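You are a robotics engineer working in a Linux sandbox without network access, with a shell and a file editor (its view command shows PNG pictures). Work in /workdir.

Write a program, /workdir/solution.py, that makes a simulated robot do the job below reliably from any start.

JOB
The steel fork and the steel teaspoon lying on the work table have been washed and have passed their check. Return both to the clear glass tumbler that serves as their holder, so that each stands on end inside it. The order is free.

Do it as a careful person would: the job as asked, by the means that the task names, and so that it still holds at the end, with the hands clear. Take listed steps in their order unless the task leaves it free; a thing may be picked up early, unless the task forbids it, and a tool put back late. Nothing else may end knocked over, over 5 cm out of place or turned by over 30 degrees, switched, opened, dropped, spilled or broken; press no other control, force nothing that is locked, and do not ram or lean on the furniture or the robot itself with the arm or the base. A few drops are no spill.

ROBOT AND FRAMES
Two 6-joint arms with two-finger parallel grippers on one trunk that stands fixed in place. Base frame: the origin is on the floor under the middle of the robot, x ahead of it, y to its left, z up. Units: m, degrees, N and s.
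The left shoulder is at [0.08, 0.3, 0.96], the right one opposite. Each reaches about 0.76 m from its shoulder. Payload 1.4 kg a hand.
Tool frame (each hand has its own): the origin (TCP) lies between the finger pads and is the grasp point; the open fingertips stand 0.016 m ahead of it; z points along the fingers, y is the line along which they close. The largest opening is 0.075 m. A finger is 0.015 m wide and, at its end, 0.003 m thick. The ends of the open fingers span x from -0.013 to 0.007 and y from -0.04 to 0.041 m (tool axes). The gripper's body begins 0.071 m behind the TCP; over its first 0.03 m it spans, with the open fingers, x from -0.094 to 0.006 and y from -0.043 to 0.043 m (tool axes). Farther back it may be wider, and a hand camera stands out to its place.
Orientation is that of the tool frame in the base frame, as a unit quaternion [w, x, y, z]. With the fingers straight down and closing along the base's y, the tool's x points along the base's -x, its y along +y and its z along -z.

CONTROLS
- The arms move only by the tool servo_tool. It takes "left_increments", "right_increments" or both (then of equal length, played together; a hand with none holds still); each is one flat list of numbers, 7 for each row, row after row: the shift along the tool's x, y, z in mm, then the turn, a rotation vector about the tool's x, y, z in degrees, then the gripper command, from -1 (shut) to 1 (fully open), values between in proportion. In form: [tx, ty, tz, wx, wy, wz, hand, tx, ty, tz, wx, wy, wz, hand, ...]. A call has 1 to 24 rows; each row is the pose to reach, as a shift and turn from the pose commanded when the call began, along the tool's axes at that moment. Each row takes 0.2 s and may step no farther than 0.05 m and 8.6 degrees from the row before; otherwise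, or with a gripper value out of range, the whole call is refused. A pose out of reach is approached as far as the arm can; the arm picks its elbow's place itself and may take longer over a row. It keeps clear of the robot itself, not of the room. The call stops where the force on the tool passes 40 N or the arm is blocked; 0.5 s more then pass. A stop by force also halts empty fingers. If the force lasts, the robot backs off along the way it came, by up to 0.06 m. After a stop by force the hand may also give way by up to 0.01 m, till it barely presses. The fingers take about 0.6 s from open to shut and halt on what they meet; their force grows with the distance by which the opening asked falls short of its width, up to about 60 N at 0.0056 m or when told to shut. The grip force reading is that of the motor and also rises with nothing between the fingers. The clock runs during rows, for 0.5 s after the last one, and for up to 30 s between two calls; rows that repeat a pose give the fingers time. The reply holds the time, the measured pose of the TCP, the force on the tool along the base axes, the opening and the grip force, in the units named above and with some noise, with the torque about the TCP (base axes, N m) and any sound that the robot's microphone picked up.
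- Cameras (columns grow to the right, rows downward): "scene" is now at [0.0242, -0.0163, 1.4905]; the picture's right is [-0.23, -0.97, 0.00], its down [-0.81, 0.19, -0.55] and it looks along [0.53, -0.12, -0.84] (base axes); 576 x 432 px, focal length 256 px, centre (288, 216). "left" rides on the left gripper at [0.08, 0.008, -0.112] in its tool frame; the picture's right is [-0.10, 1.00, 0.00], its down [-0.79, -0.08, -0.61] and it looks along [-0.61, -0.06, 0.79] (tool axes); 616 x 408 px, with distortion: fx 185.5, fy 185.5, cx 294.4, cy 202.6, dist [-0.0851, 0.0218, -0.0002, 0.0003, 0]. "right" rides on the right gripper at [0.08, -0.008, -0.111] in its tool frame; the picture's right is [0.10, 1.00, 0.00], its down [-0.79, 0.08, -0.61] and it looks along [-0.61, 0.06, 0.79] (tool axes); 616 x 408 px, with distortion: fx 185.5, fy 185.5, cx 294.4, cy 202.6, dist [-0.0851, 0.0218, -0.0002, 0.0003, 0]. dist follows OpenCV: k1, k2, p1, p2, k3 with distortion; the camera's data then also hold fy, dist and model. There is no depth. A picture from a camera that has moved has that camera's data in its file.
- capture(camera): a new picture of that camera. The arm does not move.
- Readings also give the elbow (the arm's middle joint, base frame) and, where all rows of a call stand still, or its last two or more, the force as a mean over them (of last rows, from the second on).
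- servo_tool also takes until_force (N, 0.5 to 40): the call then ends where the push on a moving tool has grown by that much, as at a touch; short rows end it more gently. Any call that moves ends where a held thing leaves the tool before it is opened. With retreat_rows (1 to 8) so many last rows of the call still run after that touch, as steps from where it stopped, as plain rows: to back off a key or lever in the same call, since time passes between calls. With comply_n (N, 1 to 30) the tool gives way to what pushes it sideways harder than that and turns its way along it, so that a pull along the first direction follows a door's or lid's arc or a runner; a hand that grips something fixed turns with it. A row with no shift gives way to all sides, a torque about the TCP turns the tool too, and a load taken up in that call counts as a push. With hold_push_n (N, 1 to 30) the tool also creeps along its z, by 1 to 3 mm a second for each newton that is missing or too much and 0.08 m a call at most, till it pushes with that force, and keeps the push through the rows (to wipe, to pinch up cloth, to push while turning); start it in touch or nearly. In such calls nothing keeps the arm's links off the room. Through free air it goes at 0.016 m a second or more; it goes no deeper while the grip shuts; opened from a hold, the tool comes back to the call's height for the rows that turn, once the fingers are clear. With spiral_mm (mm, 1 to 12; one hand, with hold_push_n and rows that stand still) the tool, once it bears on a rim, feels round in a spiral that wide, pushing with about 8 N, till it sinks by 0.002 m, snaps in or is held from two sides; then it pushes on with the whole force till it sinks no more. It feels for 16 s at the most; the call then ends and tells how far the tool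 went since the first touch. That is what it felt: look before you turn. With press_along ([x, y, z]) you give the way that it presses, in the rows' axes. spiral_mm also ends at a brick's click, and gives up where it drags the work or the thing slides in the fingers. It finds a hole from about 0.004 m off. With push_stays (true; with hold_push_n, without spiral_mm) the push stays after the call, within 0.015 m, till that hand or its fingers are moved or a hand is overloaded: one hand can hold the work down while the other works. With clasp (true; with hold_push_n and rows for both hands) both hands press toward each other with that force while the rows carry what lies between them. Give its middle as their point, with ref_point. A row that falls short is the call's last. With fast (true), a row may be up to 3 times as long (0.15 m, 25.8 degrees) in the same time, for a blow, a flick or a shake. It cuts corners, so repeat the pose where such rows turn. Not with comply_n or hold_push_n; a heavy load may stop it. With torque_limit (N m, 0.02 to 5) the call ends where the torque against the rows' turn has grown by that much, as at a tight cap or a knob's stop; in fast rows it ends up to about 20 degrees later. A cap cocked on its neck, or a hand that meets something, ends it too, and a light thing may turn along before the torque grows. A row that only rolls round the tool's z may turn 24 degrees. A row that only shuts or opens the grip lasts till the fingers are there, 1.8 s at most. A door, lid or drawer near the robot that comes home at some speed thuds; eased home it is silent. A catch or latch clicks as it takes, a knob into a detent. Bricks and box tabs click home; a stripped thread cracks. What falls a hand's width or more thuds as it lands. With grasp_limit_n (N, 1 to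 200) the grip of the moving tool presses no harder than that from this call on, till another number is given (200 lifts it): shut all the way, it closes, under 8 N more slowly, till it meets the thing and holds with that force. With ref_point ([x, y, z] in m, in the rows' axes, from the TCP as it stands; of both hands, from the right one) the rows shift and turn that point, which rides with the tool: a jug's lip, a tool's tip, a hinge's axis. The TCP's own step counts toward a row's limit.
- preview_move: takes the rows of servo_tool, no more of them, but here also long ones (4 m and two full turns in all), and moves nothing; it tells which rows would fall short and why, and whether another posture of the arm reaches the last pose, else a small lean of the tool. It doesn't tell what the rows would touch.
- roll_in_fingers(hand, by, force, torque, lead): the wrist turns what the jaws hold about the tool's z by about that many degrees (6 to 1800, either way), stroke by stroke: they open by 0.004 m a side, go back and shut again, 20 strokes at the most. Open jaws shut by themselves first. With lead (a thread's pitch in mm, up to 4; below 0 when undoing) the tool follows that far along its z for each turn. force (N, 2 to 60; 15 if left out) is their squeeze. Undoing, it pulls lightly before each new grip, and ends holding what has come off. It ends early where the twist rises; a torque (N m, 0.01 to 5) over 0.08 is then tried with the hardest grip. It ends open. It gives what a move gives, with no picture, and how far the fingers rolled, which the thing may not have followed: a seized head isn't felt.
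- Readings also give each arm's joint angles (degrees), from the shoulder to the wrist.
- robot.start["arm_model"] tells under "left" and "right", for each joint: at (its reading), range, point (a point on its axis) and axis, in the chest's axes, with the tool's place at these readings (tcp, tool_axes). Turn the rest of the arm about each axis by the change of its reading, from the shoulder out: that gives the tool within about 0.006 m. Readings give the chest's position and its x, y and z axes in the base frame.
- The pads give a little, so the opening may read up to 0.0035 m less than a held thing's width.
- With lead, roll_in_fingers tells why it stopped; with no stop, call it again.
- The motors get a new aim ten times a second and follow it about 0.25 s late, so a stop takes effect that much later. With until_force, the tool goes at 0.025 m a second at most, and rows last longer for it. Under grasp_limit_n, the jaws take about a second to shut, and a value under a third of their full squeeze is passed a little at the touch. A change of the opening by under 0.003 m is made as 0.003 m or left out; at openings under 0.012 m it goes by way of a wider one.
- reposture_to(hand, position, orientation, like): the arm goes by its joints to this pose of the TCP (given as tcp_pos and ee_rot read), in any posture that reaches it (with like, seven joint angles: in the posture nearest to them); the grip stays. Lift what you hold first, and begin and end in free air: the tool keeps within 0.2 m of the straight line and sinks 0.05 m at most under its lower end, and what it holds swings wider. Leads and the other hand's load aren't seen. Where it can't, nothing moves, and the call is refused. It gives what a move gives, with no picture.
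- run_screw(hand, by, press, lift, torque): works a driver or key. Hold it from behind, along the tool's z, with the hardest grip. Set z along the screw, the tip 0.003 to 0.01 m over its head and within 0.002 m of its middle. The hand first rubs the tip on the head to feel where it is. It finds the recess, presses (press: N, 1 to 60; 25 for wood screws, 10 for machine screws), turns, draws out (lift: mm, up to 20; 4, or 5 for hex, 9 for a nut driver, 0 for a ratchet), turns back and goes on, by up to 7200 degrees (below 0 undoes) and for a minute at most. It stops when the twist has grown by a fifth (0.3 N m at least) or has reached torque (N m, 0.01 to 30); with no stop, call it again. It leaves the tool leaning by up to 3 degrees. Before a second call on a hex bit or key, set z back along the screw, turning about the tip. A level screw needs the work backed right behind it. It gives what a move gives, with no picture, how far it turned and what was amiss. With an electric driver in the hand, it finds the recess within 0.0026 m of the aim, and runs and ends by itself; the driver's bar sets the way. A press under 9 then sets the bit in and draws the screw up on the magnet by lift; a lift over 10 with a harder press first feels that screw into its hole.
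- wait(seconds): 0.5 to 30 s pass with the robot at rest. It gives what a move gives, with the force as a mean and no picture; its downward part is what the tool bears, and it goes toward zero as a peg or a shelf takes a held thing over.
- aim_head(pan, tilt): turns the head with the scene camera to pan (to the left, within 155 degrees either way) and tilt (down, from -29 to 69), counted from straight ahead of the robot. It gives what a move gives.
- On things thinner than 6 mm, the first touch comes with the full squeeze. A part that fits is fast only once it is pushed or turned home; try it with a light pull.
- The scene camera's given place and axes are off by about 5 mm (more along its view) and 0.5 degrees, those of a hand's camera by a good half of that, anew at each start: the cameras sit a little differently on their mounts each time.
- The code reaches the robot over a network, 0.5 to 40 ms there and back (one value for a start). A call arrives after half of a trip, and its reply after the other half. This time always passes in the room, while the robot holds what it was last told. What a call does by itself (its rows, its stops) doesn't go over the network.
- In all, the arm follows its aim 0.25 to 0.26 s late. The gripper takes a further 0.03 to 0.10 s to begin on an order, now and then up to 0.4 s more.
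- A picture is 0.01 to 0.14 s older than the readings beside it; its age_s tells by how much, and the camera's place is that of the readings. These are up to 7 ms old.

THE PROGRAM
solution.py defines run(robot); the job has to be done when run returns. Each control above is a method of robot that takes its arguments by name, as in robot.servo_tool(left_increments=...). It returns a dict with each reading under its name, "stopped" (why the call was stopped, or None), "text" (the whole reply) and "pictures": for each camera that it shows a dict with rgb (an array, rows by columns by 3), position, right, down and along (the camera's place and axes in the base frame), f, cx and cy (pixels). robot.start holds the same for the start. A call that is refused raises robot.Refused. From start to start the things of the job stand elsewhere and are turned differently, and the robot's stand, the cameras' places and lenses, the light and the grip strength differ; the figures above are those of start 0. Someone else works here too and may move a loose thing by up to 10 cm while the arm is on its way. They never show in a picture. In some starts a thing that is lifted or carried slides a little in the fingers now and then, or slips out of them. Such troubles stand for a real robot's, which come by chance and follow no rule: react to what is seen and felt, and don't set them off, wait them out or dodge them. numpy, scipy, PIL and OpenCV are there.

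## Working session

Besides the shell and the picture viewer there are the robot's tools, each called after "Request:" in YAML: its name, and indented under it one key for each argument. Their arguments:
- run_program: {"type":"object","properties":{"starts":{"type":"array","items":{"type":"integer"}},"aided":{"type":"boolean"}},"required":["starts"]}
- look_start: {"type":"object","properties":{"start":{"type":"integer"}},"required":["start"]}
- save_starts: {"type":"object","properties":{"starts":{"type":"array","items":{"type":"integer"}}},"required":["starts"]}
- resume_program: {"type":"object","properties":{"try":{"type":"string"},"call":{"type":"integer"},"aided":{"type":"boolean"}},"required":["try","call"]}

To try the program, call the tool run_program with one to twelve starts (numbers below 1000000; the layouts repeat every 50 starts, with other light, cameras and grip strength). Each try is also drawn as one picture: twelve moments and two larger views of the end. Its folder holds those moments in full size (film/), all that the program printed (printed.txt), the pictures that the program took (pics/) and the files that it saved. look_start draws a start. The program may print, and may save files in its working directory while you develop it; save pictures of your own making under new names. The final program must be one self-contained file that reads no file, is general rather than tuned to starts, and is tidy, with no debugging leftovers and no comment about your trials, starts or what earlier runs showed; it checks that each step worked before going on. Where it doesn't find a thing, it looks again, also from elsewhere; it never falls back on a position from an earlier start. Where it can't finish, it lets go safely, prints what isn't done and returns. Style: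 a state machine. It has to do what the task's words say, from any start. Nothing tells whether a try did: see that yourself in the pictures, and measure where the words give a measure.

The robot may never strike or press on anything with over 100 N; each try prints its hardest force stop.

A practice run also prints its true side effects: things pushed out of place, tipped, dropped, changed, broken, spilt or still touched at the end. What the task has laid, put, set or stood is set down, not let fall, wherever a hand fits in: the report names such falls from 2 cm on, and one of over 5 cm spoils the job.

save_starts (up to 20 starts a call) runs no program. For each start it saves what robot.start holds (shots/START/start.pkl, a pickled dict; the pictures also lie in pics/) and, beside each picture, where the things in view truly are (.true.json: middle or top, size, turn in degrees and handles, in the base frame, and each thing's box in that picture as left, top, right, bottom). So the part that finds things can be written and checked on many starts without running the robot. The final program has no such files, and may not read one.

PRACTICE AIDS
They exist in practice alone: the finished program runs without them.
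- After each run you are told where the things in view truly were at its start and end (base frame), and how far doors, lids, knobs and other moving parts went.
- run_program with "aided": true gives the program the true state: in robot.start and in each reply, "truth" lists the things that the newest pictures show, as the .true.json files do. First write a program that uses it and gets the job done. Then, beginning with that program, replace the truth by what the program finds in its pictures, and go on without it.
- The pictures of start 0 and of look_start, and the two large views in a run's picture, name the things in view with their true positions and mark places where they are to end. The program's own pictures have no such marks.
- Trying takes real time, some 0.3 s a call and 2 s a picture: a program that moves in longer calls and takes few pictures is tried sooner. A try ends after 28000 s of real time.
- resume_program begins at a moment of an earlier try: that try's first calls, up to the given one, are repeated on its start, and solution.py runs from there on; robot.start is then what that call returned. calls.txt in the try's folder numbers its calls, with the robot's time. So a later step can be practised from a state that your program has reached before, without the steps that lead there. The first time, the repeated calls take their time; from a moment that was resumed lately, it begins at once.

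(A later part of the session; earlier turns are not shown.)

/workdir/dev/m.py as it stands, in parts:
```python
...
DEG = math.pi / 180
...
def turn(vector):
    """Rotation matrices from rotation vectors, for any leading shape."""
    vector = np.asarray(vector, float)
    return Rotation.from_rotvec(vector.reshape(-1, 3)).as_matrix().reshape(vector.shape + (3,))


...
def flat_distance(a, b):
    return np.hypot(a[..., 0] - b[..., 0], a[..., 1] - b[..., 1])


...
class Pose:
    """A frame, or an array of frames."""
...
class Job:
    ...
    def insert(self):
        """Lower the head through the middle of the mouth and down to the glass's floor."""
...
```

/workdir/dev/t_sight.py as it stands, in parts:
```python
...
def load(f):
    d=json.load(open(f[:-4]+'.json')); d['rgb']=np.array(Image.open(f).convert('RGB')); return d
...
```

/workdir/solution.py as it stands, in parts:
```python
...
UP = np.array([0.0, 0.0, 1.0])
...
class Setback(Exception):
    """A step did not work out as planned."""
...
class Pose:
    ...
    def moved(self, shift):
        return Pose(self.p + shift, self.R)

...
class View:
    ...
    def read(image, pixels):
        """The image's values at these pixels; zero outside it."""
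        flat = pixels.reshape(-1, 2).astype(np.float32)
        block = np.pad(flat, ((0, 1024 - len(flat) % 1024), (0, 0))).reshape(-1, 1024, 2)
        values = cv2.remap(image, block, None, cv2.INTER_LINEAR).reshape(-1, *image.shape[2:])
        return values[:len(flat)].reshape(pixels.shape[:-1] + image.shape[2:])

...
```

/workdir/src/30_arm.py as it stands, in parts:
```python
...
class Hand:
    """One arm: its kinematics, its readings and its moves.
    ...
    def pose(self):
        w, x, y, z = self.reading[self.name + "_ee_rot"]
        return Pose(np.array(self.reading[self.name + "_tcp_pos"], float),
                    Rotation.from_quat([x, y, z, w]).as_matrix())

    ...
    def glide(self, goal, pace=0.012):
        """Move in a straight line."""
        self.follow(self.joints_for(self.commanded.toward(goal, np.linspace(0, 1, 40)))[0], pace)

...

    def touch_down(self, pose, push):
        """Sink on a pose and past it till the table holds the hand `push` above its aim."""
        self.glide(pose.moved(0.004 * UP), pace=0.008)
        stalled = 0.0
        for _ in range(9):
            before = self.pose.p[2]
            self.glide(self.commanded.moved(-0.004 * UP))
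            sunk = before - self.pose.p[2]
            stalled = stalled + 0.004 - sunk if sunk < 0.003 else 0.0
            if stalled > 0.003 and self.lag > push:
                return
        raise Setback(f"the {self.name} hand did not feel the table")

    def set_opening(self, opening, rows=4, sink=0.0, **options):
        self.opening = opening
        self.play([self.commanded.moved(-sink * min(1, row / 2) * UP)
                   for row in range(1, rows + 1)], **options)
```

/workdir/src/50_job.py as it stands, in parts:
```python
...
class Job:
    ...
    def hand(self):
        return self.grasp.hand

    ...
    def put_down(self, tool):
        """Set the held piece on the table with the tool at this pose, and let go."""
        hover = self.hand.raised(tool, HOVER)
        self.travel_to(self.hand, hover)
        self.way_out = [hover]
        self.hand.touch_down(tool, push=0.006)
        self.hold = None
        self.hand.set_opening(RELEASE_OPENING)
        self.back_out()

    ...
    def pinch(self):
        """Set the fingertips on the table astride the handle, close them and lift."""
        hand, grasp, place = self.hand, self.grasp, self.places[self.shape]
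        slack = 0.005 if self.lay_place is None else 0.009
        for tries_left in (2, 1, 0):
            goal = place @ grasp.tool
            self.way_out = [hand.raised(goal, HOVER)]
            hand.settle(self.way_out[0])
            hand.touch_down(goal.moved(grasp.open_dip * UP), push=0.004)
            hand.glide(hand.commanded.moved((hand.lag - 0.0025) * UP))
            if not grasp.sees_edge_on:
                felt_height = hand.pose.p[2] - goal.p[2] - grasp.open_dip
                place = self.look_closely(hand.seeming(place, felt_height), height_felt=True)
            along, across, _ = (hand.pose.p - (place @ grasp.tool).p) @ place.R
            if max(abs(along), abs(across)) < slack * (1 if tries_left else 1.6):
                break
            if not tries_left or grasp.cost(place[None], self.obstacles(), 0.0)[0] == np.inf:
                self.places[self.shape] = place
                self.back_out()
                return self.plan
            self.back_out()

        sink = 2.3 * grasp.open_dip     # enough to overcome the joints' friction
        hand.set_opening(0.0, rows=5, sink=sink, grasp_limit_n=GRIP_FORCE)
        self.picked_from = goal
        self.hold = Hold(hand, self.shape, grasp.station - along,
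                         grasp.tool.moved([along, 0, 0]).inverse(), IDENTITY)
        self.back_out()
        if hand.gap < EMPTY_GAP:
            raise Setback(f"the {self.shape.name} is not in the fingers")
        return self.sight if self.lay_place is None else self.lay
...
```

View /workdir/dev/v.png

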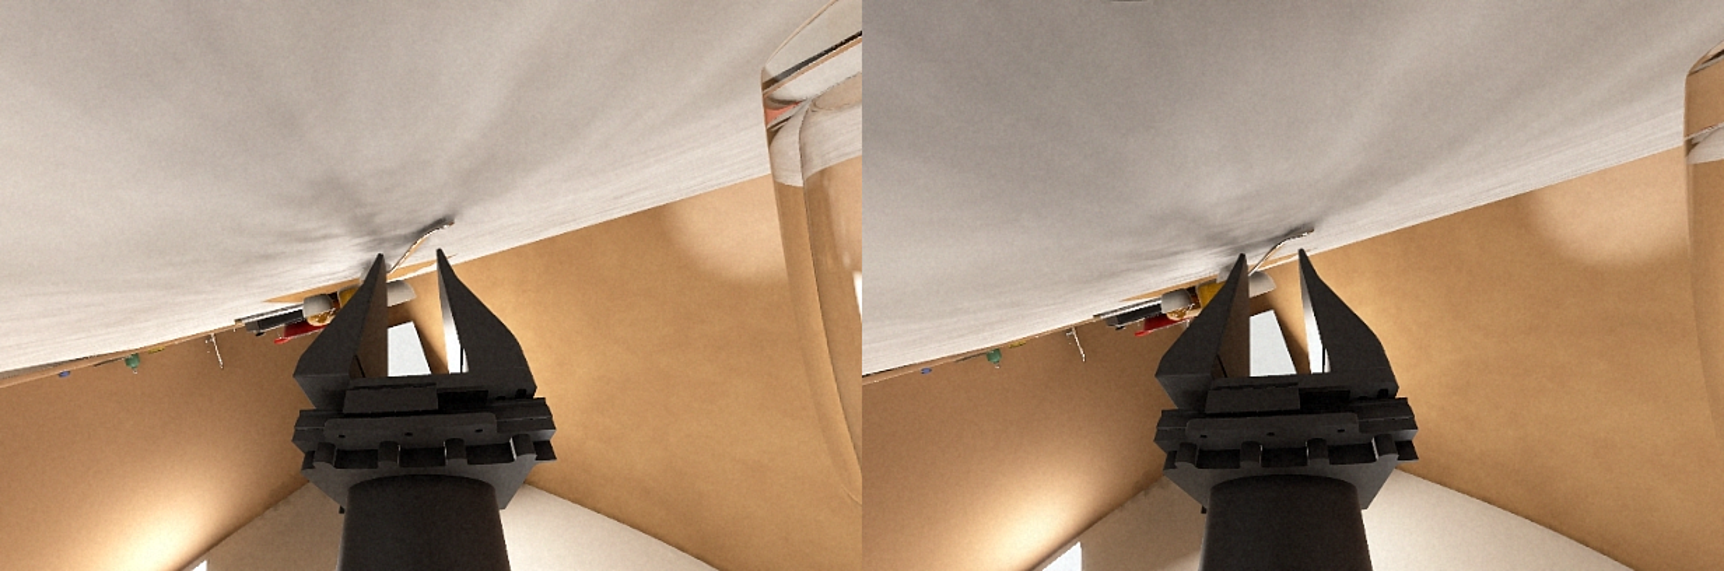

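```bash
cd /workdir && sed -n 28,46p runs/059_start440/calls.txt | cut -c1-150; cat dev/pin.py; python dev/pin.py runs/059_start440 22 40 teaspoon
```

```text
28 70.2 s servo_tool
29 74.2 s servo_tool
30 74.2 s capture
31 77.2 s servo_tool
32 78.7 s servo_tool
33 80.8 s servo_tool
34 81.7 s servo_tool
35 82.6 s servo_tool
36 83.6 s servo_tool
37 84.5 s servo_tool
38 85.4 s servo_tool
39 87.0 s servo_tool
40 89.3 s servo_tool
41 90.9 s servo_tool
42 94.7 s servo_tool
43 98.5 s servo_tool
44 99.5 s aim_head
45 99.5 s capture
46 109.7 s servo_tool
import sys,pickle,numpy as np
sys.path.insert(0,'dev'); from m import *
np.set_printoptions(precision=1,suppress=True,linewidth=200)
run=sys.argv[1]; a,b=int(sys.argv[2]),int(sys.argv[3])
L=[x for x in pickle.load(open(run+'/log.pkl','rb')) if x[0]!='mark']; T={}
class R: start=L[0][2]
Hs={h:Hand(R,h) for h in('left','right')}
for n,(k,kw,r) in enumerate(L):
    for t in r.get('truth',[]):
        if 'centre' in t: T[t['name']]=t
    if k!='servo_tool':
        if a<=n<=b: print(n,k)
        continue
    h='left' if 'left_increments' in kw else 'right'; H=Hs[h]
    inc=np.array(kw[h+'_increments']).reshape(-1,7)
    poses=H.commanded@Pose(inc[:,:3]/1000,turn(inc[:,3:6]*DEG)); H.reading=r
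    H.commanded=H.pose if r['stopped'] or any('out of reach' in a for a in r) else poses[-1]
    if a<=n<=b:
        t=T[sys.argv[4]]
        print(n,len(inc),'cmd',(H.commanded.p-[0,0,.9])*1000,'read',(H.pose.p-[0,0,.9])*1000,'rot',rotation_vector(H.commanded.R.T@H.pose.R)/DEG,'el',r[h+'_joint angles'][3],'F',np.round(r[h+'_wrist_force']),'w',round(r[h+'_width']*1000,1),t['centre'][:2],t['tilt'])
22 17 cmd [544.3 327.8 209.7] read [541.3 328.3 211.4] rot [-0.3  0.2 -0.4] el 86.4 F [-5.  0. -3.] w 29.9 [0.672, -0.007] 13
23 17 cmd [655.2  25.6  47.4] read [658.8  27.4  64.1] rot [-1.2 -1.4  0.2] el 31.2 F [ 3. -0.  2.] w 29.9 [0.672, -0.007] 13
24 capture
25 8 cmd [649.7  27.1  32.4] read [652.2  28.8  27.7] rot [0.3 0.3 0.4] el 42.7 F [ 8. -2.  2.] w 29.9 [0.672, -0.007] 13
26 5 cmd [650.9  27.2  52.1] read [653.8  28.7  47.5] rot [0.  0.1 0.3] el 36.4 F [-0.  1. -2.] w 29.9 [0.672, -0.007] 13
27 8 cmd [653.4  28.9  21.5] read [655.2  29.2  25.5] rot [-0.3 -0.3  0.3] el 43.9 F [-5.  2. -1.] w 29.9 [0.672, -0.007] 13
28 2 cmd [653.4  28.9  17.5] read [655.8  28.9  23.9] rot [-0.3 -0.4  0.4] el 44.6 F [ 2. -1.  2.] w 29.9 [0.672, -0.007] 13
29 2 cmd [653.4  28.9  13.5] read [655.1  29.1  18.8] rot [-0.3 -0.4  0.3] el 46.1 F [ 5. -1.  1.] w 29.9 [0.672, -0.007] 13
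30 2 cmd [653.4  28.9   9.5] read [655.3  29.2  16.4] rot [-0.3 -0.4  0.4] el 46.8 F [ 4. -2.  2.] w 29.9 [0.672, -0.007] 13
31 2 cmd [653.4  28.9   5.5] read [655.8  29.2  14.7] rot [-0.3 -0.6  0.3] el 47.4 F [ 2. -0.  2.] w 29.9 [0.672, -0.007] 13
32 2 cmd [653.4  28.9  12.2] read [655.1  29.2  14.2] rot [-0.3 -0.3  0.3] el 47.1 F [-5.  2. -2.] w 29.9 [0.672, -0.007] 13
33 5 cmd [653.4  28.9   7.4] read [655.2  28.   15.2] rot [-0.4 -0.5  0.4] el 47.2 F [ 8. -3.  0.] w 0.0 [0.672, -0.007] 13
34 9 cmd [653.4  28.9  47.4] read [655.   29.4  46.2] rot [-0.3 -0.   0.2] el 37.0 F [-3.  1. -2.] w 0.0 [0.672, -0.007] 13
35 4 cmd [653.4  28.9  47.4] read [656.3  28.8  50.4] rot [-0.4 -0.4  0.2] el 35.8 F [-4.  3. -1.] w 24.0 [0.672, -0.007] 13
36 16 cmd [450.2 295.6 192.7] read [454.5 295.1 194.2] rot [-0.1 -0.6  0.5] el 83.9 F [-1.  0. -2.] w 24.0 [0.672, -0.007] 13
37 16 cmd [243.8 519.  179.6] read [242.4 514.6 176.9] rot [0.4 0.7 0.1] el 110.4 F [-1. -2. -3.] w 24.0 [0.672, -0.007] 13
38 aim_head
39 capture
40 17 cmd [544.3 327.8 210. ] read [541.3 329.6 211.8] rot [-0.3  0.2 -0.4] el 86.0 F [-7. -0. -4.] w 29.9 [0.672, -0.007] 13
```

```bash
cd /workdir && cat > dev/td.py <<'EOF'
import sys,pickle,glob,os,numpy as np
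sys.path.insert(0,'dev'); from m import *
np.set_printoptions(precision=1,suppress=True,linewidth=200)
rows=[]
for run in sys.argv[1:]:
    if not os.path.exists(run+'/log.pkl'): continue
    L=[x for x in pickle.load(open(run+'/log.pkl','rb')) if x[0]!='mark']
    class R: start=L[0][2]
    Hs={h:Hand(R,h) for h in('left','right')}
    seq=[]
    for n,(k,kw,r) in enumerate(L):
        if k!='servo_tool':
            if k=='reposture_to':
                H=Hs[kw['hand']]; H.reading=r
            continue
        h='left' if 'left_increments' in kw else 'right'; H=Hs[h]
        inc=np.array(kw[h+'_increments']).reshape(-1,7)
        z0=H.pose.p[2]; c0=H.commanded.p.copy()
        poses=H.commanded@Pose(inc[:,:3]/1000,turn(inc[:,3:6]*DEG)); H.reading=r
        H.commanded=H.pose if r['stopped'] or any('out of reach' in a for a in r) else poses[-1]
        d=H.commanded.p-c0
        if np.linalg.norm(d-[0,0,-.004])<2e-4 and len(inc)<=2:
            seq.append(((z0-H.pose.p[2])*1000,H.lag*1000,r[h+'_wrist_force'][2],r[h+'_joint angles'][3],-np.degrees(np.arcsin(H.pose.R[2,2])),r[h+'_width']*1000,n))
        elif seq:
            rows.append((run,np.array(seq))); seq=[]
pickle.dump(rows,open('dev/td.pkl','wb'))
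print(len(rows))
last=np.array([[s[-1,0],s[-2,0] if len(s)>1 else 9,s[-1,1],s[-1,2],s[-1,3],s[-1,4],s[-1,5]] for _,s in rows])
for lo,hi in((0,50),(50,65),(65,80),(80,100),(100,180)):
    m=(last[:,4]>=lo)&(last[:,4]<hi)&(last[:,6]>20)
    if m.sum(): print(lo,hi,m.sum(),'last sunk pct',np.percentile(last[m,0],[5,25,50,75,90,100]),'prev',np.percentile(last[m,1],[5,25,50,75,95]),'lag',np.percentile(last[m,2],[5,50,95]),'Fz',np.percentile(last[m,3],[5,50,95]))
EOF
python dev/td.py runs/03[1-9]* runs/04[0-3]* runs/058* runs/059*
```

```text
256
0 50 28 last sunk pct [-0.2 -0.   0.2  0.3  0.6  2.7] prev [0.1 0.2 1.2 9.  9. ] lag [ 4.7  7.  20.8] Fz [2.  4.5 6.6]
50 65 67 last sunk pct [0.  0.1 0.2 0.4 1.2 2.6] prev [0.  0.2 1.8 4.3 9. ] lag [ 4.3  5.7 13.2] Fz [1.5 4.5 6.4]
65 80 61 last sunk pct [0.1 0.2 0.2 0.4 0.6 2.8] prev [0.2 1.6 2.6 3.7 9. ] lag [ 4.3  6.9 23.3] Fz [3.7 5.2 6.7]
80 100 36 last sunk pct [0.  0.1 0.2 0.4 0.8 2.9] prev [1.2 1.6 2.5 3.3 4.1] lag [ 4.6  8.8 12.4] Fz [3.8 5.9 8.9]
100 180 7 last sunk pct [0.2 0.3 0.4 0.5 1.1 2.1] prev [1.5 2.  2.4 3.1 4. ] lag [ 6.2  8.8 10.6] Fz [4.2 5.2 7.2]
```

```bash
cd /workdir && python - <<'EOF'
import pickle,numpy as np
np.set_printoptions(precision=1,suppress=True,linewidth=200)
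rows=pickle.load(open('dev/td.pkl','rb'))
print('slow then fast:')
for run,s in rows:
    if any(s[i,0]<2 and s[i+1,0]>2.5 for i in range(len(s)-1)): print(run,int(s[0,6]),'el',s[-1,3],'sunk',s[:,0],'lag',s[:,1],'Fz',s[:,2])
print('last>0.9')
for run,s in rows:
    if s[-1,0]>0.9: print(run,int(s[0,6]),'el',s[-1,3],'w',s[-1,5].round(),'sunk',s[:,0],'lag',s[:,1],'Fz',s[:,2])
print('Fz<2.5')
for run,s in rows:
    if s[-1,2]<2.5 and s[-1,0]<=0.9: print(run,int(s[0,6]),'el',s[-1,3],'w',s[-1,5].round(),'sunk',s[:,0],'lag',s[:,1],'Fz',s[:,2])
EOF
```

```text
slow then fast:
runs/040_start230 47 el 80.7 sunk [1.7 2.9] lag [3.5 4.6] Fz [0.4 1.6]
runs/040_start240 106 el 61.3 sunk [3.6 0.4 2.7 1.8] lag [-1.5  2.1  3.4  5.6] Fz [0.4 0.5 1.8 0.9]
runs/040_start241 68 el 72.0 sunk [1.8 2.8] lag [5.1 6.3] Fz [1.6 2.8]
runs/040_start242 21 el 83.3 sunk [0.9 5.  0.9] lag [5.1 4.1 7.2] Fz [0.4 1.7 3.3]
runs/043_start248 37 el 80.3 sunk [ 1.5  3.3 -0.1] lag [2.  2.7 6.8] Fz [1.3 1.6 5. ]
runs/043_start290 116 el 95.4 sunk [1.7 4.  0.5] lag [4.  4.  7.5] Fz [1.3 1.3 5. ]
runs/043_start340 18 el 44.4 sunk [ 6.6  1.3  3.9 -0.1] lag [0.  2.7 2.8 6.9] Fz [2.1 2.2 1.3 1.3]
runs/059_start440 28 el 47.4 sunk [1.6 5.1 2.4 1.7] lag [6.4 5.3 6.9 9.2] Fz [1.6 1.3 2.1 2.2]
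runs/059_start440 68 el 45.0 sunk [1.7 6.7 4.7 1.7 4.6 3.  1.5 0. ] lag [15.9 13.2 12.5 14.8 14.2 15.2 17.7 21.7] Fz [ 2.1 -0.2 -1.7  3.   1.4  0.9  2.1  3.9]
last>0.9
runs/031_start218 63 el 40.0 w 30.0 sunk [0.  0.9] lag [2.1 5.2] Fz [3.9 4.7]
runs/031_start218 71 el 59.5 w 6.0 sunk [0.6 1.6] lag [5.4 7.8] Fz [4.  2.3]
runs/031_start219 58 el 100.7 w 30.0 sunk [2.4 2.1] lag [5.2 7.1] Fz [1.6 3.9]
runs/039_start224 18 el 82.9 w 5.0 sunk [4.4 2.9 1.2] lag [4.4 5.5 8.3] Fz [2.2 2.9 3.7]
runs/039_start225 42 el 89.9 w 30.0 sunk [2.8 1.8] lag [2.4 4.6] Fz [0.9 3.8]
runs/039_start226 42 el 90.1 w 30.0 sunk [3.7 0.9] lag [5.3 8.4] Fz [1.2 5.1]
runs/039_start230 53 el 46.7 w 6.0 sunk [0.7 0.9] lag [5.8 8.9] Fz [3.  4.5]
runs/039_start232 69 el 75.3 w 9.0 sunk [4.4 4.6 2.2 1. ] lag [4.9 4.3 6.1 9.1] Fz [1.1 1.6 2.1 4.3]
runs/039_start233 55 el 77.1 w 6.0 sunk [4.4 3.8 1.8 1.9] lag [4.6 4.8 7.  9.1] Fz [0.6 1.6 2.3 3. ]
runs/039_start235 10 el 76.6 w 30.0 sunk [3.2 2.3 1.4] lag [1.5 3.2 5.8] Fz [0.6 1.  4.1]
runs/040_start230 47 el 80.7 w 30.0 sunk [1.7 2.9] lag [3.5 4.6] Fz [0.4 1.6]
runs/040_start232 13 el 55.9 w 30.0 sunk [3.9 2.9 1.4] lag [3.6 4.7 7.3] Fz [2.1 1.7 3.5]
runs/040_start236 89 el 70.0 w 30.0 sunk [5.7 4.5 1.6 1.7] lag [15.4 14.9 17.3 19.6] Fz [1.5 0.7 1.4 4.1]
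runs/040_start236 148 el 60.5 w 30.0 sunk [4.5 5.3 2.5 2.3] lag [16.1 14.8 16.3 18. ] Fz [1.8 1.2 2.4 4.5]
runs/040_start236 205 el 70.6 w 30.0 sunk [4.6 2.8 4.2 2.6 1.2] lag [16.2 17.4 17.2 18.6 21.4] Fz [1.8 1.5 1.6 2.3 3.4]
runs/040_start236 224 el 57.2 w 30.0 sunk [6.2 4.8 2.9 1.4] lag [14.8 14.  15.1 17.7] Fz [1.3 0.8 1.1 3.7]
runs/040_start239 50 el 96.2 w 7.0 sunk [4.6 1.6 1.7] lag [4.  6.4 8.7] Fz [1.1 2.1 3.9]
runs/040_start240 14 el 55.6 w 30.0 sunk [2.8 2. ] lag [3.9 5.9] Fz [2.3 1.5]
runs/040_start240 106 el 61.3 w 30.0 sunk [3.6 0.4 2.7 1.8] lag [-1.5  2.1  3.4  5.6] Fz [0.4 0.5 1.8 0.9]
runs/040_start241 68 el 72.0 w 30.0 sunk [1.8 2.8] lag [5.1 6.3] Fz [1.6 2.8]
runs/040_start242 21 el 83.3 w 5.0 sunk [0.9 5.  0.9] lag [5.1 4.1 7.2] Fz [0.4 1.7 3.3]
runs/043_start247 9 el 58.1 w 30.0 sunk [2.  2.6] lag [6.2 7.6] Fz [1.9 1.5]
runs/043_start290 14 el 40.9 w 30.0 sunk [4.1 4.4 4.  2.  2.7] lag [ 7.1  6.7  6.7  8.7 10. ] Fz [2.3 1.6 1.2 1.6 1.9]
runs/043_start290 102 el 88.0 w 6.0 sunk [3.6 2.8 1.4] lag [4.2 5.4 8. ] Fz [1.7 3.3 3.6]
runs/043_start340 84 el 86.7 w 7.0 sunk [4.  2.8 2. ] lag [4.8 6.  8. ] Fz [1.6 2.  4.4]
runs/043_start390 12 el 55.9 w 30.0 sunk [5.2 2.8 1.1] lag [1.2 2.4 5.3] Fz [-0.8  1.6  1.1]
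runs/043_start390 75 el 89.0 w 7.0 sunk [2.8 3.  2.7 1.8] lag [4.7 5.7 7.  9.2] Fz [2.4 3.1 3.5 5.1]
runs/058_start440 79 el 89.3 w 7.0 sunk [5.8 2.4 1.3] lag [3.5 5.1 7.8] Fz [1.8 1.9 4.4]
runs/059_start440 11 el 51.1 w 30.0 sunk [3.5 2.  1.7] lag [5.  7.  9.3] Fz [1.8 2.1 1.5]
runs/059_start440 28 el 47.4 w 30.0 sunk [1.6 5.1 2.4 1.7] lag [6.4 5.3 6.9 9.2] Fz [1.6 1.3 2.1 2.2]
Fz<2.5
runs/031_start214 14 el 43.6 w 30.0 sunk [0.3 0.3] lag [3.7 7.4] Fz [4.1 2.1]
runs/031_start214 33 el 40.9 w 6.0 sunk [0.1] lag [6.7] Fz [1.2]
runs/039_start231 12 el 55.6 w 30.0 sunk [4.4 4.7 0.4] lag [3.  2.3 5.9] Fz [0.5 1.1 1.3]
runs/040_start230 75 el 45.8 w 7.0 sunk [1.1 0.7] lag [6.  9.3] Fz [3.7 2.3]
runs/040_start240 32 el 59.6 w 30.0 sunk [3.  2.8 3.4 0.4] lag [0.2 1.4 2.  5.6] Fz [-0.1  0.7  1.2  2.2]
runs/040_start240 134 el 54.5 w 30.0 sunk [0.8] lag [4.9] Fz [1.6]
runs/040_start240 152 el 50.1 w 30.0 sunk [4.7 3.2 0.5] lag [0.5 1.3 4.8] Fz [-0.2  2.3  1.8]
runs/043_start340 18 el 44.4 w 30.0 sunk [ 6.6  1.3  3.9 -0.1] lag [0.  2.7 2.8 6.9] Fz [2.1 2.2 1.3 1.3]
runs/059_start440 89 el 43.2 w 30.0 sunk [ 4.4  2.9  4.4  4.3  4.7  3.9 -0.1] lag [15.2 16.3 15.9 15.6 14.9 15.  19.1] Fz [1.9 2.1 1.6 2.9 1.7 1.7 2.1]
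```

```bash
cd /workdir && python dev/pin.py runs/059_start440 62 78 teaspoon | cut -c1-150; python dev/pin.py runs/059_start440 85 98 teaspoon | cut -c1-150;  python dev/pin.py runs/040_start236 86 97 teaspoon | cut -c1-150
```

```text
62 17 cmd [543.9 327.3 209.7] read [540.3 328.7 211.6] rot [-0.4  0.1 -0.4] el 86.6 F [-6.  0. -3.] w 29.9 [0.671, -0.007] 0
63 17 cmd [654.3  24.9  47.4] read [656.8  26.8  61.8] rot [-1.2 -1.2  0.2] el 31.8 F [ 8. -2.  3.] w 29.9 [0.671, -0.007] 0
64 capture
65 5 cmd [652.6  25.4  33. ] read [654.8  27.6  41.3] rot [-0.6 -0.4  0.1] el 38.4 F [-4.  2. -0.] w 29.9 [0.671, -0.007] 0
66 2 cmd [653.   25.2  39.1] read [655.5  27.2  45.5] rot [-0.6 -0.5  0.2] el 36.8 F [-10.   5.  -2.] w 29.9 [0.671, -0.007] 0
67 3 cmd [657.   26.5  21.5] read [659.8  28.   35.1] rot [-1.  -0.7  0. ] el 38.4 F [ 2. -1.  1.] w 29.9 [0.671, -0.007] 0
68 2 cmd [657.   26.5  17.5] read [660.2  27.   33.4] rot [-1.  -0.9  0.1] el 38.7 F [ 1. -0.  2.] w 29.9 [0.671, -0.007] 0
69 2 cmd [657.   26.5  13.5] read [659.1  27.1  26.7] rot [-0.7 -0.6  0. ] el 40.2 F [-2.  1. -0.] w 29.9 [0.671, -0.007] 0
70 2 cmd [657.   26.5   9.5] read [659.7  27.1  22. ] rot [-0.8 -0.6  0.1] el 41.4 F [-10.   3.  -2.] w 29.9 [0.671, -0.007] 0
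71 2 cmd [657.   26.5   5.5] read [659.6  26.2  20.3] rot [-0.9 -0.8  0.2] el 42.5 F [ 8. -3.  3.] w 29.9 [0.671, -0.007] 0
72 2 cmd [657.   26.5   1.5] read [659.7  27.   15.7] rot [-0.7 -0.7  0.2] el 43.4 F [-0. -0.  1.] w 29.9 [0.671, -0.007] 0
73 2 cmd [657.   26.5  -2.5] read [660.5  26.5  12.7] rot [-0.9 -0.8  0.2] el 43.5 F [-0.  0.  1.] w 29.9 [0.671, -0.007] 0
74 2 cmd [657.   26.5  -6.5] read [661.2  26.7  11.2] rot [-1.  -1.   0.2] el 44.3 F [ 2. -0.  2.] w 29.9 [0.671, -0.007] 0
75 2 cmd [657.   26.5 -10.5] read [662.3  25.7  11.2] rot [-1.1 -1.5  0.3] el 45.0 F [ 3. -1.  4.] w 29.9 [0.671, -0.007] 0
76 3 cmd [657.   26.5   8.7] read [659.4  26.6  16.3] rot [-0.6 -0.4  0.1] el 42.1 F [-5.  3. -1.] w 29.9 [0.671, -0.007] 0
77 5 cmd [657.   26.5   3.9] read [659.7  25.4  14.6] rot [-0.5 -0.7  0.3] el 42.7 F [-12.   6.  -1.] w 0.0 [0.671, -0.007] 0
78 9 cmd [655.1  27.4  47.4] read [657.4  27.   46.1] rot [-0.   0.3 -0. ] el 29.7 F [-7.  2. -2.] w 0.0 [0.671, -0.007] 0
85 16 cmd [662.9   5.3  46.7] read [664.5   8.2  62.4] rot [-1.  -0.7 -0.2] el 30.7 F [-1.  0.  1.] w 29.9 [0.671, -0.007] 0
86 capture
87 4 cmd [662.6   4.4  31.7] read [664.8   7.   46.2] rot [-0.8 -0.8 -0. ] el 36.6 F [-0.  0.  1.] w 29.9 [0.671, -0.007] 0
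88 2 cmd [666.    6.4  22.8] read [667.4   6.9  38.4] rot [-0.9 -0.9 -0.1] el 37.0 F [-3.  2.  1.] w 29.9 [0.671, -0.007] 0
89 2 cmd [666.    6.4  18.8] read [667.5   7.   34. ] rot [-0.9 -0.7  0. ] el 38.1 F [-1.  1.  2.] w 29.9 [0.671, -0.007] 0
90 2 cmd [666.    6.4  14.8] read [668.6   7.   31.1] rot [-0.9 -1.  -0.1] el 38.8 F [1. 0. 2.] w 29.9 [0.671, -0.007] 0
91 2 cmd [666.    6.4  10.8] read [668.3   7.1  26.7] rot [-0.9 -0.9 -0.1] el 39.8 F [-1.  1.  2.] w 29.9 [0.671, -0.007] 0
92 2 cmd [666.    6.4   6.8] read [668.5   7.3  22.4] rot [-0.9 -0.8  0. ] el 41.1 F [ 6. -3.  3.] w 29.9 [0.671, -0.007] 0
93 2 cmd [666.    6.4   2.8] read [668.4   6.9  17.7] rot [-0.9 -0.7  0.2] el 41.9 F [-0. -1.  2.] w 29.9 [0.671, -0.007] 0
94 2 cmd [666.    6.4  -1.2] read [668.6   7.6  13.8] rot [-0.8 -0.7  0.1] el 42.8 F [-8.  4.  2.] w 29.9 [0.671, -0.007] 0
95 2 cmd [666.    6.4  -5.2] read [669.4   6.1  13.9] rot [-1.1 -1.2  0.1] el 43.2 F [-2. -0.  2.] w 29.9 [0.671, -0.007] 0
96 3 cmd [666.    6.4  11.4] read [667.7   7.2  16.6] rot [-0.6 -0.4 -0. ] el 41.4 F [-7.  3. -3.] w 29.9 [0.671, -0.007] 0
97 5 cmd [666.    6.4   2. ] read [668.4   7.2  13.9] rot [-0.7 -0.8  0.2] el 42.6 F [-2.  1.  1.] w 1.9 [0.676, -0.008] 66
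98 9 cmd [664.2   7.3  46.7] read [666.    8.1  41.9] rot [-0.   0.4  0.1] el 30.8 F [ 2. -1. -0.] w 1.9 [0.672, -0.006] 67
86 3 cmd [ 497.3 -146.6   33.6] read [ 498.3 -146.2   52.1] rot [ 2.8 -1.   0.2] el 64.4 F [-4. -2. -1.] w 30.0 [0.494, -0.181] 5
87 2 cmd [ 495.2 -147.5   33.6] read [ 497.2 -146.7   49.5] rot [ 2.5 -0.9  0.3] el 64.9 F [6. 1. 3.] w 30.0 [0.494, -0.181] 5
88 3 cmd [ 496.2 -147.1   22.2] read [ 498.6 -145.9   39.3] rot [ 2.7 -1.   0.2] el 67.0 F [ 2. -0.  3.] w 30.0 [0.494, -0.181] 5
89 2 cmd [ 496.2 -147.1   18.2] read [ 498.2 -146.3   33.6] rot [ 2.5 -0.9  0.3] el 68.3 F [8. 3. 2.] w 30.0 [0.494, -0.181] 5
90 2 cmd [ 496.2 -147.1   14.2] read [ 497.8 -145.9   29.1] rot [ 2.5 -0.9  0.2] el 69.2 F [ 2. -1.  1.] w 30.0 [0.494, -0.181] 5
91 2 cmd [ 496.2 -147.1   10.2] read [ 498.7 -145.6   27.5] rot [ 2.7 -1.   0.2] el 69.6 F [ 1. -0.  1.] w 30.0 [0.494, -0.181] 5
92 2 cmd [ 496.2 -147.1    6.2] read [ 498.8 -145.6   25.8] rot [ 2.7 -1.   0.2] el 70.0 F [6. 2. 4.] w 30.0 [0.494, -0.181] 5
93 3 cmd [ 496.2 -147.1   23.3] read [ 496.1 -146.7   33.5] rot [ 2.1 -0.7  0.3] el 68.3 F [-2. -1. -2.] w 30.0 [0.494, -0.181] 5
94 capture
95 5 cmd [ 496.2 -147.1   21.6] read [ 497.2 -146.7   36.4] rot [ 2.3 -0.7  0.3] el 67.6 F [-0. -0.  1.] w 0.0 [0.494, -0.181] 5
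96 6 cmd [ 496.2 -147.1   48.6] read [ 496.6 -146.9   64.7] rot [ 2.7 -1.   0.2] el 61.7 F [-5. -2. -2.] w 0.0 [0.494, -0.181] 5
97 4 cmd [ 496.2 -147.1   48.6] read [ 496.7 -146.9   64.7] rot [ 2.6 -0.9  0.2] el 61.4 F [-5. -3. -2.] w 23.9 [0.494, -0.181] 5
```

```bash
cd /workdir && cp -r src dev/src_060 && python - <<'EOF'
import re
p='src/30_arm.py'; s=open(p).read()
old=s[s.index("    def touch_down(self, pose, push):"):s.index("    def set_opening(")]
new='''    def touch_down(self, pose):
        """Sink on a pose and past it till the table holds the hand, then ease off to a touch."""
        free_lag, stalled = self.lag, 0.0
        self.glide(pose.moved(0.004 * UP), pace=0.008)
        for _ in range(11):
            before = self.pose.p[2]
            self.glide(self.commanded.moved(-0.004 * UP))
            sunk = before - self.pose.p[2]
            if sunk > 0.003:
                free_lag, stalled = self.lag, 0.0
            else:
                stalled += 0.004 - sunk
            if stalled > (0.0045 if sunk < 0.001 else 0.009) and self.lag > 0.005:
                self.glide(self.commanded.moved((self.lag - max(free_lag - 0.002, 0.0025)) * UP))
                return
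        raise Setback(f"the {self.name} hand did not feel the table")

'''
s=s.replace(old,new); open(p,'w').write(s)
p='src/50_job.py'; s=open(p).read()
s=s.replace("self.hand.touch_down(tool, push=0.006)","self.hand.touch_down(tool)")
s=s.replace("""            hand.touch_down(goal.moved(grasp.open_dip * UP), push=0.004)
            hand.glide(hand.commanded.moved((hand.lag - 0.0025) * UP))
""","""            hand.touch_down(goal.moved(grasp.open_dip * UP))
""")
s=s.replace("sink = 2.3 * grasp.open_dip     # enough to overcome the joints' friction","sink = 0.002 + 2 * grasp.open_dip       # enough to overcome the joints' friction")
open(p,'w').write(s)
EOF
sh dev/build.sh; sh dev/mk.sh; grep -n "touch_down" solution.py; cat dev/mk.sh; cat dev/sum2.sh
```

```text
643:    def touch_down(self, pose):
1089:        self.hand.touch_down(tool)
1247:            hand.touch_down(goal.moved(grasp.open_dip * UP))
cd /workdir; sh dev/build.sh; cat dev/m.py dev/spy2.py > solution.py; python -c "import ast;ast.parse(open('solution.py').read())"
for d in "$@"; do python - "$d" <<'Q'
import re,sys
d=sys.argv[1]; t=open(d+'/trace.txt').read()
f=lambda p: re.findall(p,t)
print(d[5:],'near',' '.join(x[1:] for x in f(r'find_near \w+ (\S+)')),'| rim',' '.join(x[1:] for x in f(r'sight_rim (\S+)')),'| rel',[(g,e.split(),z) for g,e,z in f(r'release call \d+ t \d+ gap (\S+) true-model\S+ \[(.*?)\] z \[(\S+),')].__repr__().replace("'",''),'| scouts',len(f('\nscout')),'| stand',' '.join(x for x in f(r'find_standing \w+ (\S+)')[-3:]))
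Q
done
```

Request:
resume_program:
  try: "054_start440"
  call: 6
  aided: true

```text
start 440: the program ran to its end; ended at 399 s after 205 calls; force stops 0; side effects: none; picture: runs/061_start440/film.png
truly, at the start (base frame, m): fork middle [0.441, 0.306, 0.911], turned 3.0 degrees; tumbler top [0.646, 0.183, 0.912], turned -47.0 degrees; teaspoon middle [0.629, 0.044, 0.907], turned -79.0 degrees; utensil drawer middle [0.556, -0.4, 0.768], slid to 0.0 (shut 0.0, open 0.34)
truly, at the end (base frame, m): fork middle [0.676, 0.174, 0.99], turned 165.0 degrees; teaspoon middle [0.669, 0.165, 0.976], turned 86.0 degrees; utensil drawer middle [0.556, -0.4, 0.768], slid to 0.0 (shut 0.0, open 0.34)
truly, parts that move: utensil drawer slides from 0 (shut) to 340 (open) mm: 0 at the start, 0 to 0 on the way, 0 at the end; cutlery drawer slides from 0 (shut) to 340 (open) mm: 0 at the start, 0 to 0 on the way, 0 at the end; wire clamp lever turns from 0 (shut) to 155 (open) degrees: -0 at the start, -0 to -0 on the way, -0 at the end; wire clamp bow slides from 0 (shut) to 9 (open) mm: 1.5 at the start, 1.5 to 1.5 on the way, 1.5 at the end; wooden jar lid turns from 0 (shut) to 125 (open) degrees: -0 at the start, -0 to -0 on the way, -0 at the end
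Setback in step 'pinch': the teaspoon is not in the fingers
Setback in step 'pinch': the teaspoon is not in the fingers
The teaspoon stands in the glass.
The fork stands in the glass.
```

```bash
cd /workdir && cut -c1-220 runs/061_start440/trace.txt | head -70; python dev/pin.py runs/061_start440 6 62 teaspoon | cut -c1-150
```

```text
rise call 0 t 0   
survey call 0 t 0   
    look scene call 2 
      find_rim 0.92 [648 185]
      find_lying teaspoon 0.74 at [0.631 0.043 0.907] hd -79 err [ 2 -1  0] yaw -79.0 tilt 0 z [0.9, 0.914]
      find_lying fork 0.85 at [0.446 0.307 0.911] hd 3 err [5 1 0] yaw 3.0 tilt 0 z [0.9, 0.922]
      find_lying teaspoon 0.74 at [0.631 0.043 0.907] hd -79 err [ 2 -1  0] yaw -79.0 tilt 0 z [0.9, 0.914]
plan call 2 t 14   
      grasp left z [ 0.5   0.43 -0.75] x [-0.87  0.25 -0.43] st 0.078 awk 3.7 lay (array([0.46, 0.09, 0.9 ]), -90) 1.8s
approach call 2 t 14   
    look left call 5 
      find_near teaspoon 0.61 at [0.663 0.014 0.912] hd -75 err [-9 21  5] yaw -77.0 tilt 13 z [0.897, 0.918]
plan call 5 t 25   
      grasp left z [ 0.68  0.36 -0.64] x [-0.57 -0.3  -0.77] st 0.094 awk 4.2 lay (array([0.49, 0.06, 0.9 ]), -90) 4.1s
approach call 5 t 25   
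    look left call 7 
      find_near teaspoon 0.51 at [0.665 0.009 0.907] hd -73 err [-7 16  0] yaw -77.0 tilt 13 z [0.897, 0.918]
      find_near teaspoon/down 0.53 at [0.669 0.017 0.906] hd -63 err [-3 24 -1] yaw -77.0 tilt 13 z [0.897, 0.918]
      find_near teaspoon/edge 0.48 at [0.66  0.013 0.908] hd -78 err [-12  20   1] yaw -77.0 tilt 13 z [0.897, 0.918]
      find_near teaspoon/edge 0.40 at [0.655 0.025 0.917] hd -63 err [-17  32  10] yaw -77.0 tilt 13 z [0.897, 0.918]
plan call 7 t 33   
      grasp left z [ 0.77  0.11 -0.63] x [-0.64  0.13 -0.75] st 0.094 awk 2.5 lay (array([0.43, 0.03, 0.9 ]), -105) 4.2s
approach call 7 t 33   
    look left call 9 
      find_near teaspoon 0.53 at [0.672 0.011 0.901] hd -73 err [ 0 18 -6] yaw -77.0 tilt 13 z [0.897, 0.918]
      find_near teaspoon/down 0.59 at [0.675 0.013 0.902] hd -66 err [ 3 20 -5] yaw -77.0 tilt 13 z [0.897, 0.918]
      find_near teaspoon/edge 0.60 at [0.663 0.017 0.908] hd -80 err [-9 24  1] yaw -77.0 tilt 13 z [0.897, 0.918]
      find_near teaspoon/edge 0.45 at [0.66  0.028 0.914] hd -70 err [-12  35   7] yaw -77.0 tilt 13 z [0.897, 0.918]
plan call 9 t 42   
      grasp left z [ 0.62  0.46 -0.63] x [-0.63 -0.18 -0.75] st 0.094 awk 4.5 lay (array([0.49, 0.06, 0.9 ]), -90) 4.6s
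approach call 9 t 42   
    look left call 11 
      find_near teaspoon 0.52 at [0.665 0.009 0.904] hd -74 err [-7 16 -3] yaw -77.0 tilt 13 z [0.897, 0.918]
      find_near teaspoon/down 0.57 at [0.664 0.023 0.905] hd -65 err [-8 30 -2] yaw -77.0 tilt 13 z [0.897, 0.918]
      find_near teaspoon/edge 0.56 at [0.661 0.011 0.904] hd -78 err [-11  18  -3] yaw -77.0 tilt 13 z [0.897, 0.918]
      find_near teaspoon/edge 0.41 at [0.658 0.017 0.912] hd -68 err [-14  24   5] yaw -77.0 tilt 13 z [0.897, 0.918]
plan call 11 t 52   
      grasp left z [ 0.64  0.26 -0.72] x [-0.77  0.22 -0.6 ] st 0.094 awk 2.7 lay (array([0.49, 0.06, 0.9 ]), -90) 5.9s
approach call 11 t 52   
    look left call 13 
      find_near teaspoon 0.68 at [0.671 0.004 0.902] hd -75 err [-1 11 -5] yaw -77.0 tilt 13 z [0.897, 0.918]
plan call 13 t 63   
      grasp left z [ 0.62  0.46 -0.63] x [-0.63 -0.18 -0.75] st 0.094 awk 4.5 lay (array([0.49, 0.06, 0.9 ]), -90) 6.2s
approach call 13 t 63   
    look left call 15 
      find_near teaspoon 0.61 at [0.669 0.002 0.903] hd -73 err [-3  9 -4] yaw -77.0 tilt 13 z [0.897, 0.918]
pinch call 15 t 74   
  SETBACK Setback('the teaspoon is not in the fingers')
recover call 26 t 88 gap 0.0  
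survey call 27 t 91   
    look scene call 31 
      find_rim 0.92 [648 185]
      find_lying teaspoon 0.72 at [ 0.674 -0.007  0.907] hd -76 err [2 0 0] yaw -77.0 tilt 13 z [0.897, 0.918]
      find_lying fork 0.84 at [0.445 0.307 0.911] hd 3 err [4 1 0] yaw 3.0 tilt 0 z [0.9, 0.922]
      find_lying teaspoon 0.72 at [ 0.674 -0.007  0.907] hd -76 err [2 0 0] yaw -77.0 tilt 13 z [0.897, 0.918]
plan call 31 t 100   
      grasp left z [ 0.62  0.46 -0.63] x [-0.63 -0.18 -0.75] st 0.094 awk 4.5 lay (array([0.49, 0.06, 0.9 ]), -90) 5.9s
approach call 31 t 100   
    look left call 34 
      find_near teaspoon 0.61 at [ 0.67  -0.001  0.899] hd -75 err [-2  6 -8] yaw -77.0 tilt 13 z [0.897, 0.918]
pinch call 34 t 115   
  SETBACK Setback('the teaspoon is not in the fingers')
recover call 46 t 132 gap 0.0  
survey call 47 t 134   
    look scene call 51 
      find_rim 0.92 [648 185]
      find_lying teaspoon 0.73 at [ 0.677 -0.009  0.907] hd -72 err [1 0 0] yaw -72.0 tilt 0 z [0.9, 0.914]
      find_lying fork 0.85 at [0.445 0.307 0.911] hd 3 err [4 1 0] yaw 3.0 tilt 0 z [0.9, 0.922]
      find_lying teaspoon 0.73 at [ 0.677 -0.009  0.907] hd -72 err [1 0 0] yaw -72.0 tilt 0 z [0.9, 0.914]
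plan call 51 t 143   
6 10 cmd [648.2  46.8  47.6] read [649.9  46.   54.1] rot [-0.8 -0.1  0.6] el 28.6 F [ 2. -1.  1.] w 30.3 [0.672, -0.007] 13
7 capture
8 6 cmd [647.5  49.6  47.4] read [650.2  48.5  49.8] rot [-0.8 -0.3  0.3] el 32.5 F [ 8. -4.  1.] w 30.3 [0.672, -0.007] 13
9 capture
10 6 cmd [649.8  49.5  47.4] read [652.8  51.2  44. ] rot [0.  0.2 0.2] el 41.8 F [-10.   4.  -3.] w 30.3 [0.672, -0.007] 13
11 capture
12 6 cmd [642.7  53.1  47.7] read [645.7  54.4  55.4] rot [-0.6 -0.6  0. ] el 29.8 F [ 3. -1.  1.] w 30.3 [0.672, -0.007] 13
13 capture
14 15 cmd [654.9  35.2  47.4] read [656.7  36.3  59.5] rot [-0.5 -1.3  0.5] el 37.9 F [-12.   6.  -3.] w 30.3 [0.672, -0.007] 13
15 capture
16 5 cmd [650.   31.6  35.3] read [652.8  33.2  38.4] rot [-0.2 -0.1  0.4] el 43.3 F [ 4. -0.  1.] w 30.3 [0.672, -0.007] 13
17 2 cmd [649.   31.2  44.3] read [651.7  32.6  39.1] rot [-0.   0.2  0.3] el 42.5 F [-3.  2. -2.] w 30.3 [0.672, -0.007] 13
18 3 cmd [649.1  31.3  52.6] read [652.5  32.5  48.9] rot [-0.2 -0.1  0.4] el 39.9 F [-1.  2. -2.] w 30.3 [0.672, -0.007] 13
19 7 cmd [651.8  32.7  21.5] read [653.8  32.8  29.2] rot [-0.5 -0.5  0.5] el 46.4 F [ 4. -1.  1.] w 30.3 [0.672, -0.007] 13
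20 2 cmd [651.8  32.7  17.5] read [654.   33.   26.1] rot [-0.5 -0.5  0.5] el 47.2 F [ 2. -1.  2.] w 30.3 [0.672, -0.007] 13
21 2 cmd [651.8  32.7  13.5] read [654.1  33.   23.3] rot [-0.5 -0.5  0.5] el 47.8 F [-5.  2.  1.] w 30.3 [0.672, -0.007] 13
22 2 cmd [651.8  32.7   9.5] read [654.2  33.1  20.8] rot [-0.5 -0.6  0.4] el 48.6 F [-1.  0.  0.] w 30.3 [0.672, -0.007] 13
23 2 cmd [651.8  32.7   5.5] read [655.3  32.8  20.5] rot [-0.6 -0.9  0.4] el 49.0 F [ 2. -1.  2.] w 30.3 [0.672, -0.007] 13
24 2 cmd [651.8  32.7  13.9] read [654.4  33.2  20. ] rot [-0.4 -0.6  0.4] el 48.3 F [-12.   6.  -3.] w 30.3 [0.672, -0.007] 13
25 5 cmd [651.8  32.7   7.7] read [654.4  33.3  16.6] rot [-0.6 -0.5  0.3] el 49.3 F [-6.  2. -0.] w 0.0 [0.672, -0.007] 13
26 8 cmd [651.8  32.7  47.4] read [655.2  33.6  54.3] rot [-0.4 -0.6  0.3] el 38.3 F [ 8. -3.  2.] w 0.0 [0.672, -0.007] 13
27 4 cmd [651.8  32.7  47.4] read [655.1  33.4  54.1] rot [-0.4 -0.6  0.3] el 38.3 F [-1.  0. -1.] w 24.0 [0.672, -0.007] 13
28 17 cmd [489.4 302.1 225.7] read [494.3 301.  229.5] rot [-0.  -0.8  0.3] el 86.4 F [ 5. -1.  3.] w 24.0 [0.672, -0.007] 13
29 17 cmd [243.8 519.  179.6] read [244.4 516.1 177.9] rot [ 0.8 -0.2  0. ] el 110.9 F [-1. -2. -3.] w 24.0 [0.672, -0.007] 13
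30 aim_head
31 capture
32 17 cmd [544.7 327.6 210. ] read [541.2 328.8 211.7] rot [-0.3  0.3 -0.4] el 86.2 F [-5. -1. -3.] w 29.9 [0.672, -0.007] 13
33 17 cmd [655.2  25.1  47.4] read [658.6  27.7  58. ] rot [-0.9 -0.7  0.1] el 30.2 F [-12.   5.  -2.] w 29.9 [0.672, -0.007] 13
34 capture
35 6 cmd [650.7  27.   36.8] read [653.4  28.9  31.4] rot [0.  0.6 0.1] el 39.8 F [ 8. -3.  2.] w 29.9 [0.672, -0.007] 13
36 5 cmd [651.5  27.7  52.8] read [654.2  28.1  47.4] rot [0.1 0.3 0.1] el 33.7 F [-8.  4. -3.] w 29.9 [0.672, -0.007] 13
37 8 cmd [654.2  29.6  21.5] read [656.1  29.8  25.1] rot [-0.3 -0.1  0.1] el 42.4 F [-6.  4. -2.] w 29.9 [0.672, -0.007] 13
38 2 cmd [654.2  29.6  17.5] read [656.2  29.2  23.8] rot [-0.5 -0.2  0.1] el 43.2 F [10. -5.  2.] w 29.9 [0.672, -0.007] 13
39 2 cmd [654.2  29.6  13.5] read [656.9  29.7  19.8] rot [-0.5 -0.2  0.1] el 44.2 F [-4.  0. -0.] w 29.9 [0.672, -0.007] 13
40 2 cmd [654.2  29.6   9.5] read [656.6  29.3  18.3] rot [-0.5 -0.4  0.2] el 44.8 F [ 2. -1.  2.] w 29.9 [0.672, -0.007] 13
41 2 cmd [654.2  29.6   5.5] read [656.1  29.   13.3] rot [-0.4 -0.4  0.1] el 46.2 F [-5.  1. -0.] w 29.9 [0.672, -0.007] 13
42 2 cmd [654.2  29.6   1.5] read [656.6  29.5  11.4] rot [-0.5 -0.5  0.2] el 46.8 F [ 3. -2.  2.] w 29.9 [0.672, -0.007] 13
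43 2 cmd [654.2  29.6  -2.5] read [657.5  28.5  11.4] rot [-0.6 -1.   0.4] el 47.4 F [ 6. -3.  3.] w 29.9 [0.672, -0.007] 13
44 2 cmd [654.2  29.6   5.6] read [657.4  28.4  11.7] rot [-0.7 -0.8  0.3] el 46.9 F [-4.  2. -2.] w 29.9 [0.672, -0.007] 13
45 5 cmd [654.2  29.6  -0.6] read [660.2  27.3  12.9] rot [-1.  -1.9  0.6] el 47.7 F [-2.  1. -0.] w 0.0 [0.675, -0.009] 5
46 10 cmd [654.2  29.6  47.4] read [656.6  29.1  48.2] rot [-0.3 -0.3  0.2] el 35.0 F [-12.   6.  -3.] w 0.0 [0.676, -0.009] 0
47 4 cmd [654.2  29.6  47.4] read [656.4  28.9  48.6] rot [-0.3 -0.5  0.2] el 35.1 F [-0.  0. -0.] w 24.0 [0.676, -0.009] 0
48 17 cmd [450.  296.  194.5] read [454.6 294.4 197.6] rot [-0.1 -0.8  0.5] el 83.0 F [ 1. -1. -1.] w 24.0 [0.676, -0.009] 0
49 17 cmd [243.8 519.  179.6] read [243.  514.8 176.3] rot [0.8 0.7 0.2] el 110.6 F [-1. -2. -3.] w 24.0 [0.676, -0.009] 0
50 aim_head
51 capture
52 17 cmd [543.1 331.  202.9] read [539.9 332.4 204.4] rot [-0.  -0.2 -0.4] el 92.1 F [-4.  0. -2.] w 29.9 [0.676, -0.009] 0
53 17 cmd [659.3  19.4  46.7] read [662.1  20.5  58.5] rot [-0.7 -0.9 -0. ] el 39.8 F [ 4. -1.  1.] w 29.9 [0.676, -0.009] 0
54 capture
55 5 cmd [654.3  22.3  34.9] read [656.4  23.   30.4] rot [ 0.   0.7 -0.2] el 46.9 F [ 7. -3. -0.] w 29.9 [0.676, -0.009] 0
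56 4 cmd [655.   22.7  51.2] read [656.6  23.3  41. ] rot [ 0.1  0.9 -0.2] el 43.7 F [-0.  0. -2.] w 29.9 [0.676, -0.009] 0
57 2 cmd [655.5  22.7  56.9] read [658.1  22.8  52. ] rot [-0.1  0.3 -0.1] el 41.0 F [-1.  0. -2.] w 29.9 [0.676, -0.009] 0
58 8 cmd [657.1  23.4  22.8] read [659.4  22.7  29.8] rot [-0.3 -0.1 -0.1] el 48.0 F [ 3. -2.  2.] w 29.9 [0.676, -0.009] 0
59 2 cmd [657.1  23.4  18.8] read [659.4  23.1  26.7] rot [-0.5 -0.2 -0.1] el 48.9 F [ 1. -1.  0.] w 29.9 [0.676, -0.009] 0
60 2 cmd [657.1  23.4  14.8] read [659.2  22.8  22.9] rot [-0.4 -0.2 -0.1] el 50.0 F [ 2. -2.  1.] w 29.9 [0.676, -0.009] 0
61 2 cmd [657.1  23.4  10.8] read [659.6  22.8  21.8] rot [-0.6 -0.4 -0.1] el 50.4 F [ 1. -1.  2.] w 29.9 [0.676, -0.009] 0
62 1 cmd [657.1  23.4   6.8] read [659.4  22.6  17.6] rot [-0.6 -0.3 -0.1] el 51.5 F [-1.  0.  1.] w 29.9 [0.676, -0.009] 0
```

```bash
cd /workdir && python - <<'EOF'
p='src/30_arm.py'; s=open(p).read()
old=s[s.index("    def touch_down(self, pose):"):s.index("    def set_opening(")]
new='''    def touch_down(self, pose):
        """Sink on a pose and past it till the table holds the hand, then ease off to a touch.

        The farther out the hand is, the softer and the more jerky the arm: the steps grow to suit.
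        """
        step = 0.004 * max(1, flat_distance(pose.p, self.base) / 0.48) ** 2
        free_lag, stalled = self.lag, 0.0
        self.glide(pose.moved(0.004 * UP), pace=0.008)
        for _ in range(11):
            before = self.pose.p[2]
            self.glide(self.commanded.moved(-step * UP))
            share_sunk = (before - self.pose.p[2]) / step
            if share_sunk > 0.7:
                free_lag, stalled = self.lag, 0.0
            else:
                stalled += 1 - share_sunk
            if stalled > (1.1 if share_sunk < 0.25 else 2.2) and self.lag > 0.005:
                self.glide(self.commanded.moved((self.lag - max(free_lag - 0.002, 0.0025)) * UP))
                return
        raise Setback(f"the {self.name} hand did not feel the table")

'''
s=s.replace(old,new); open(p,'w').write(s)
EOF
sh dev/build.sh; sh dev/mk.sh; awk 'length>100' dev/m.py
```

```text
(no output)
```

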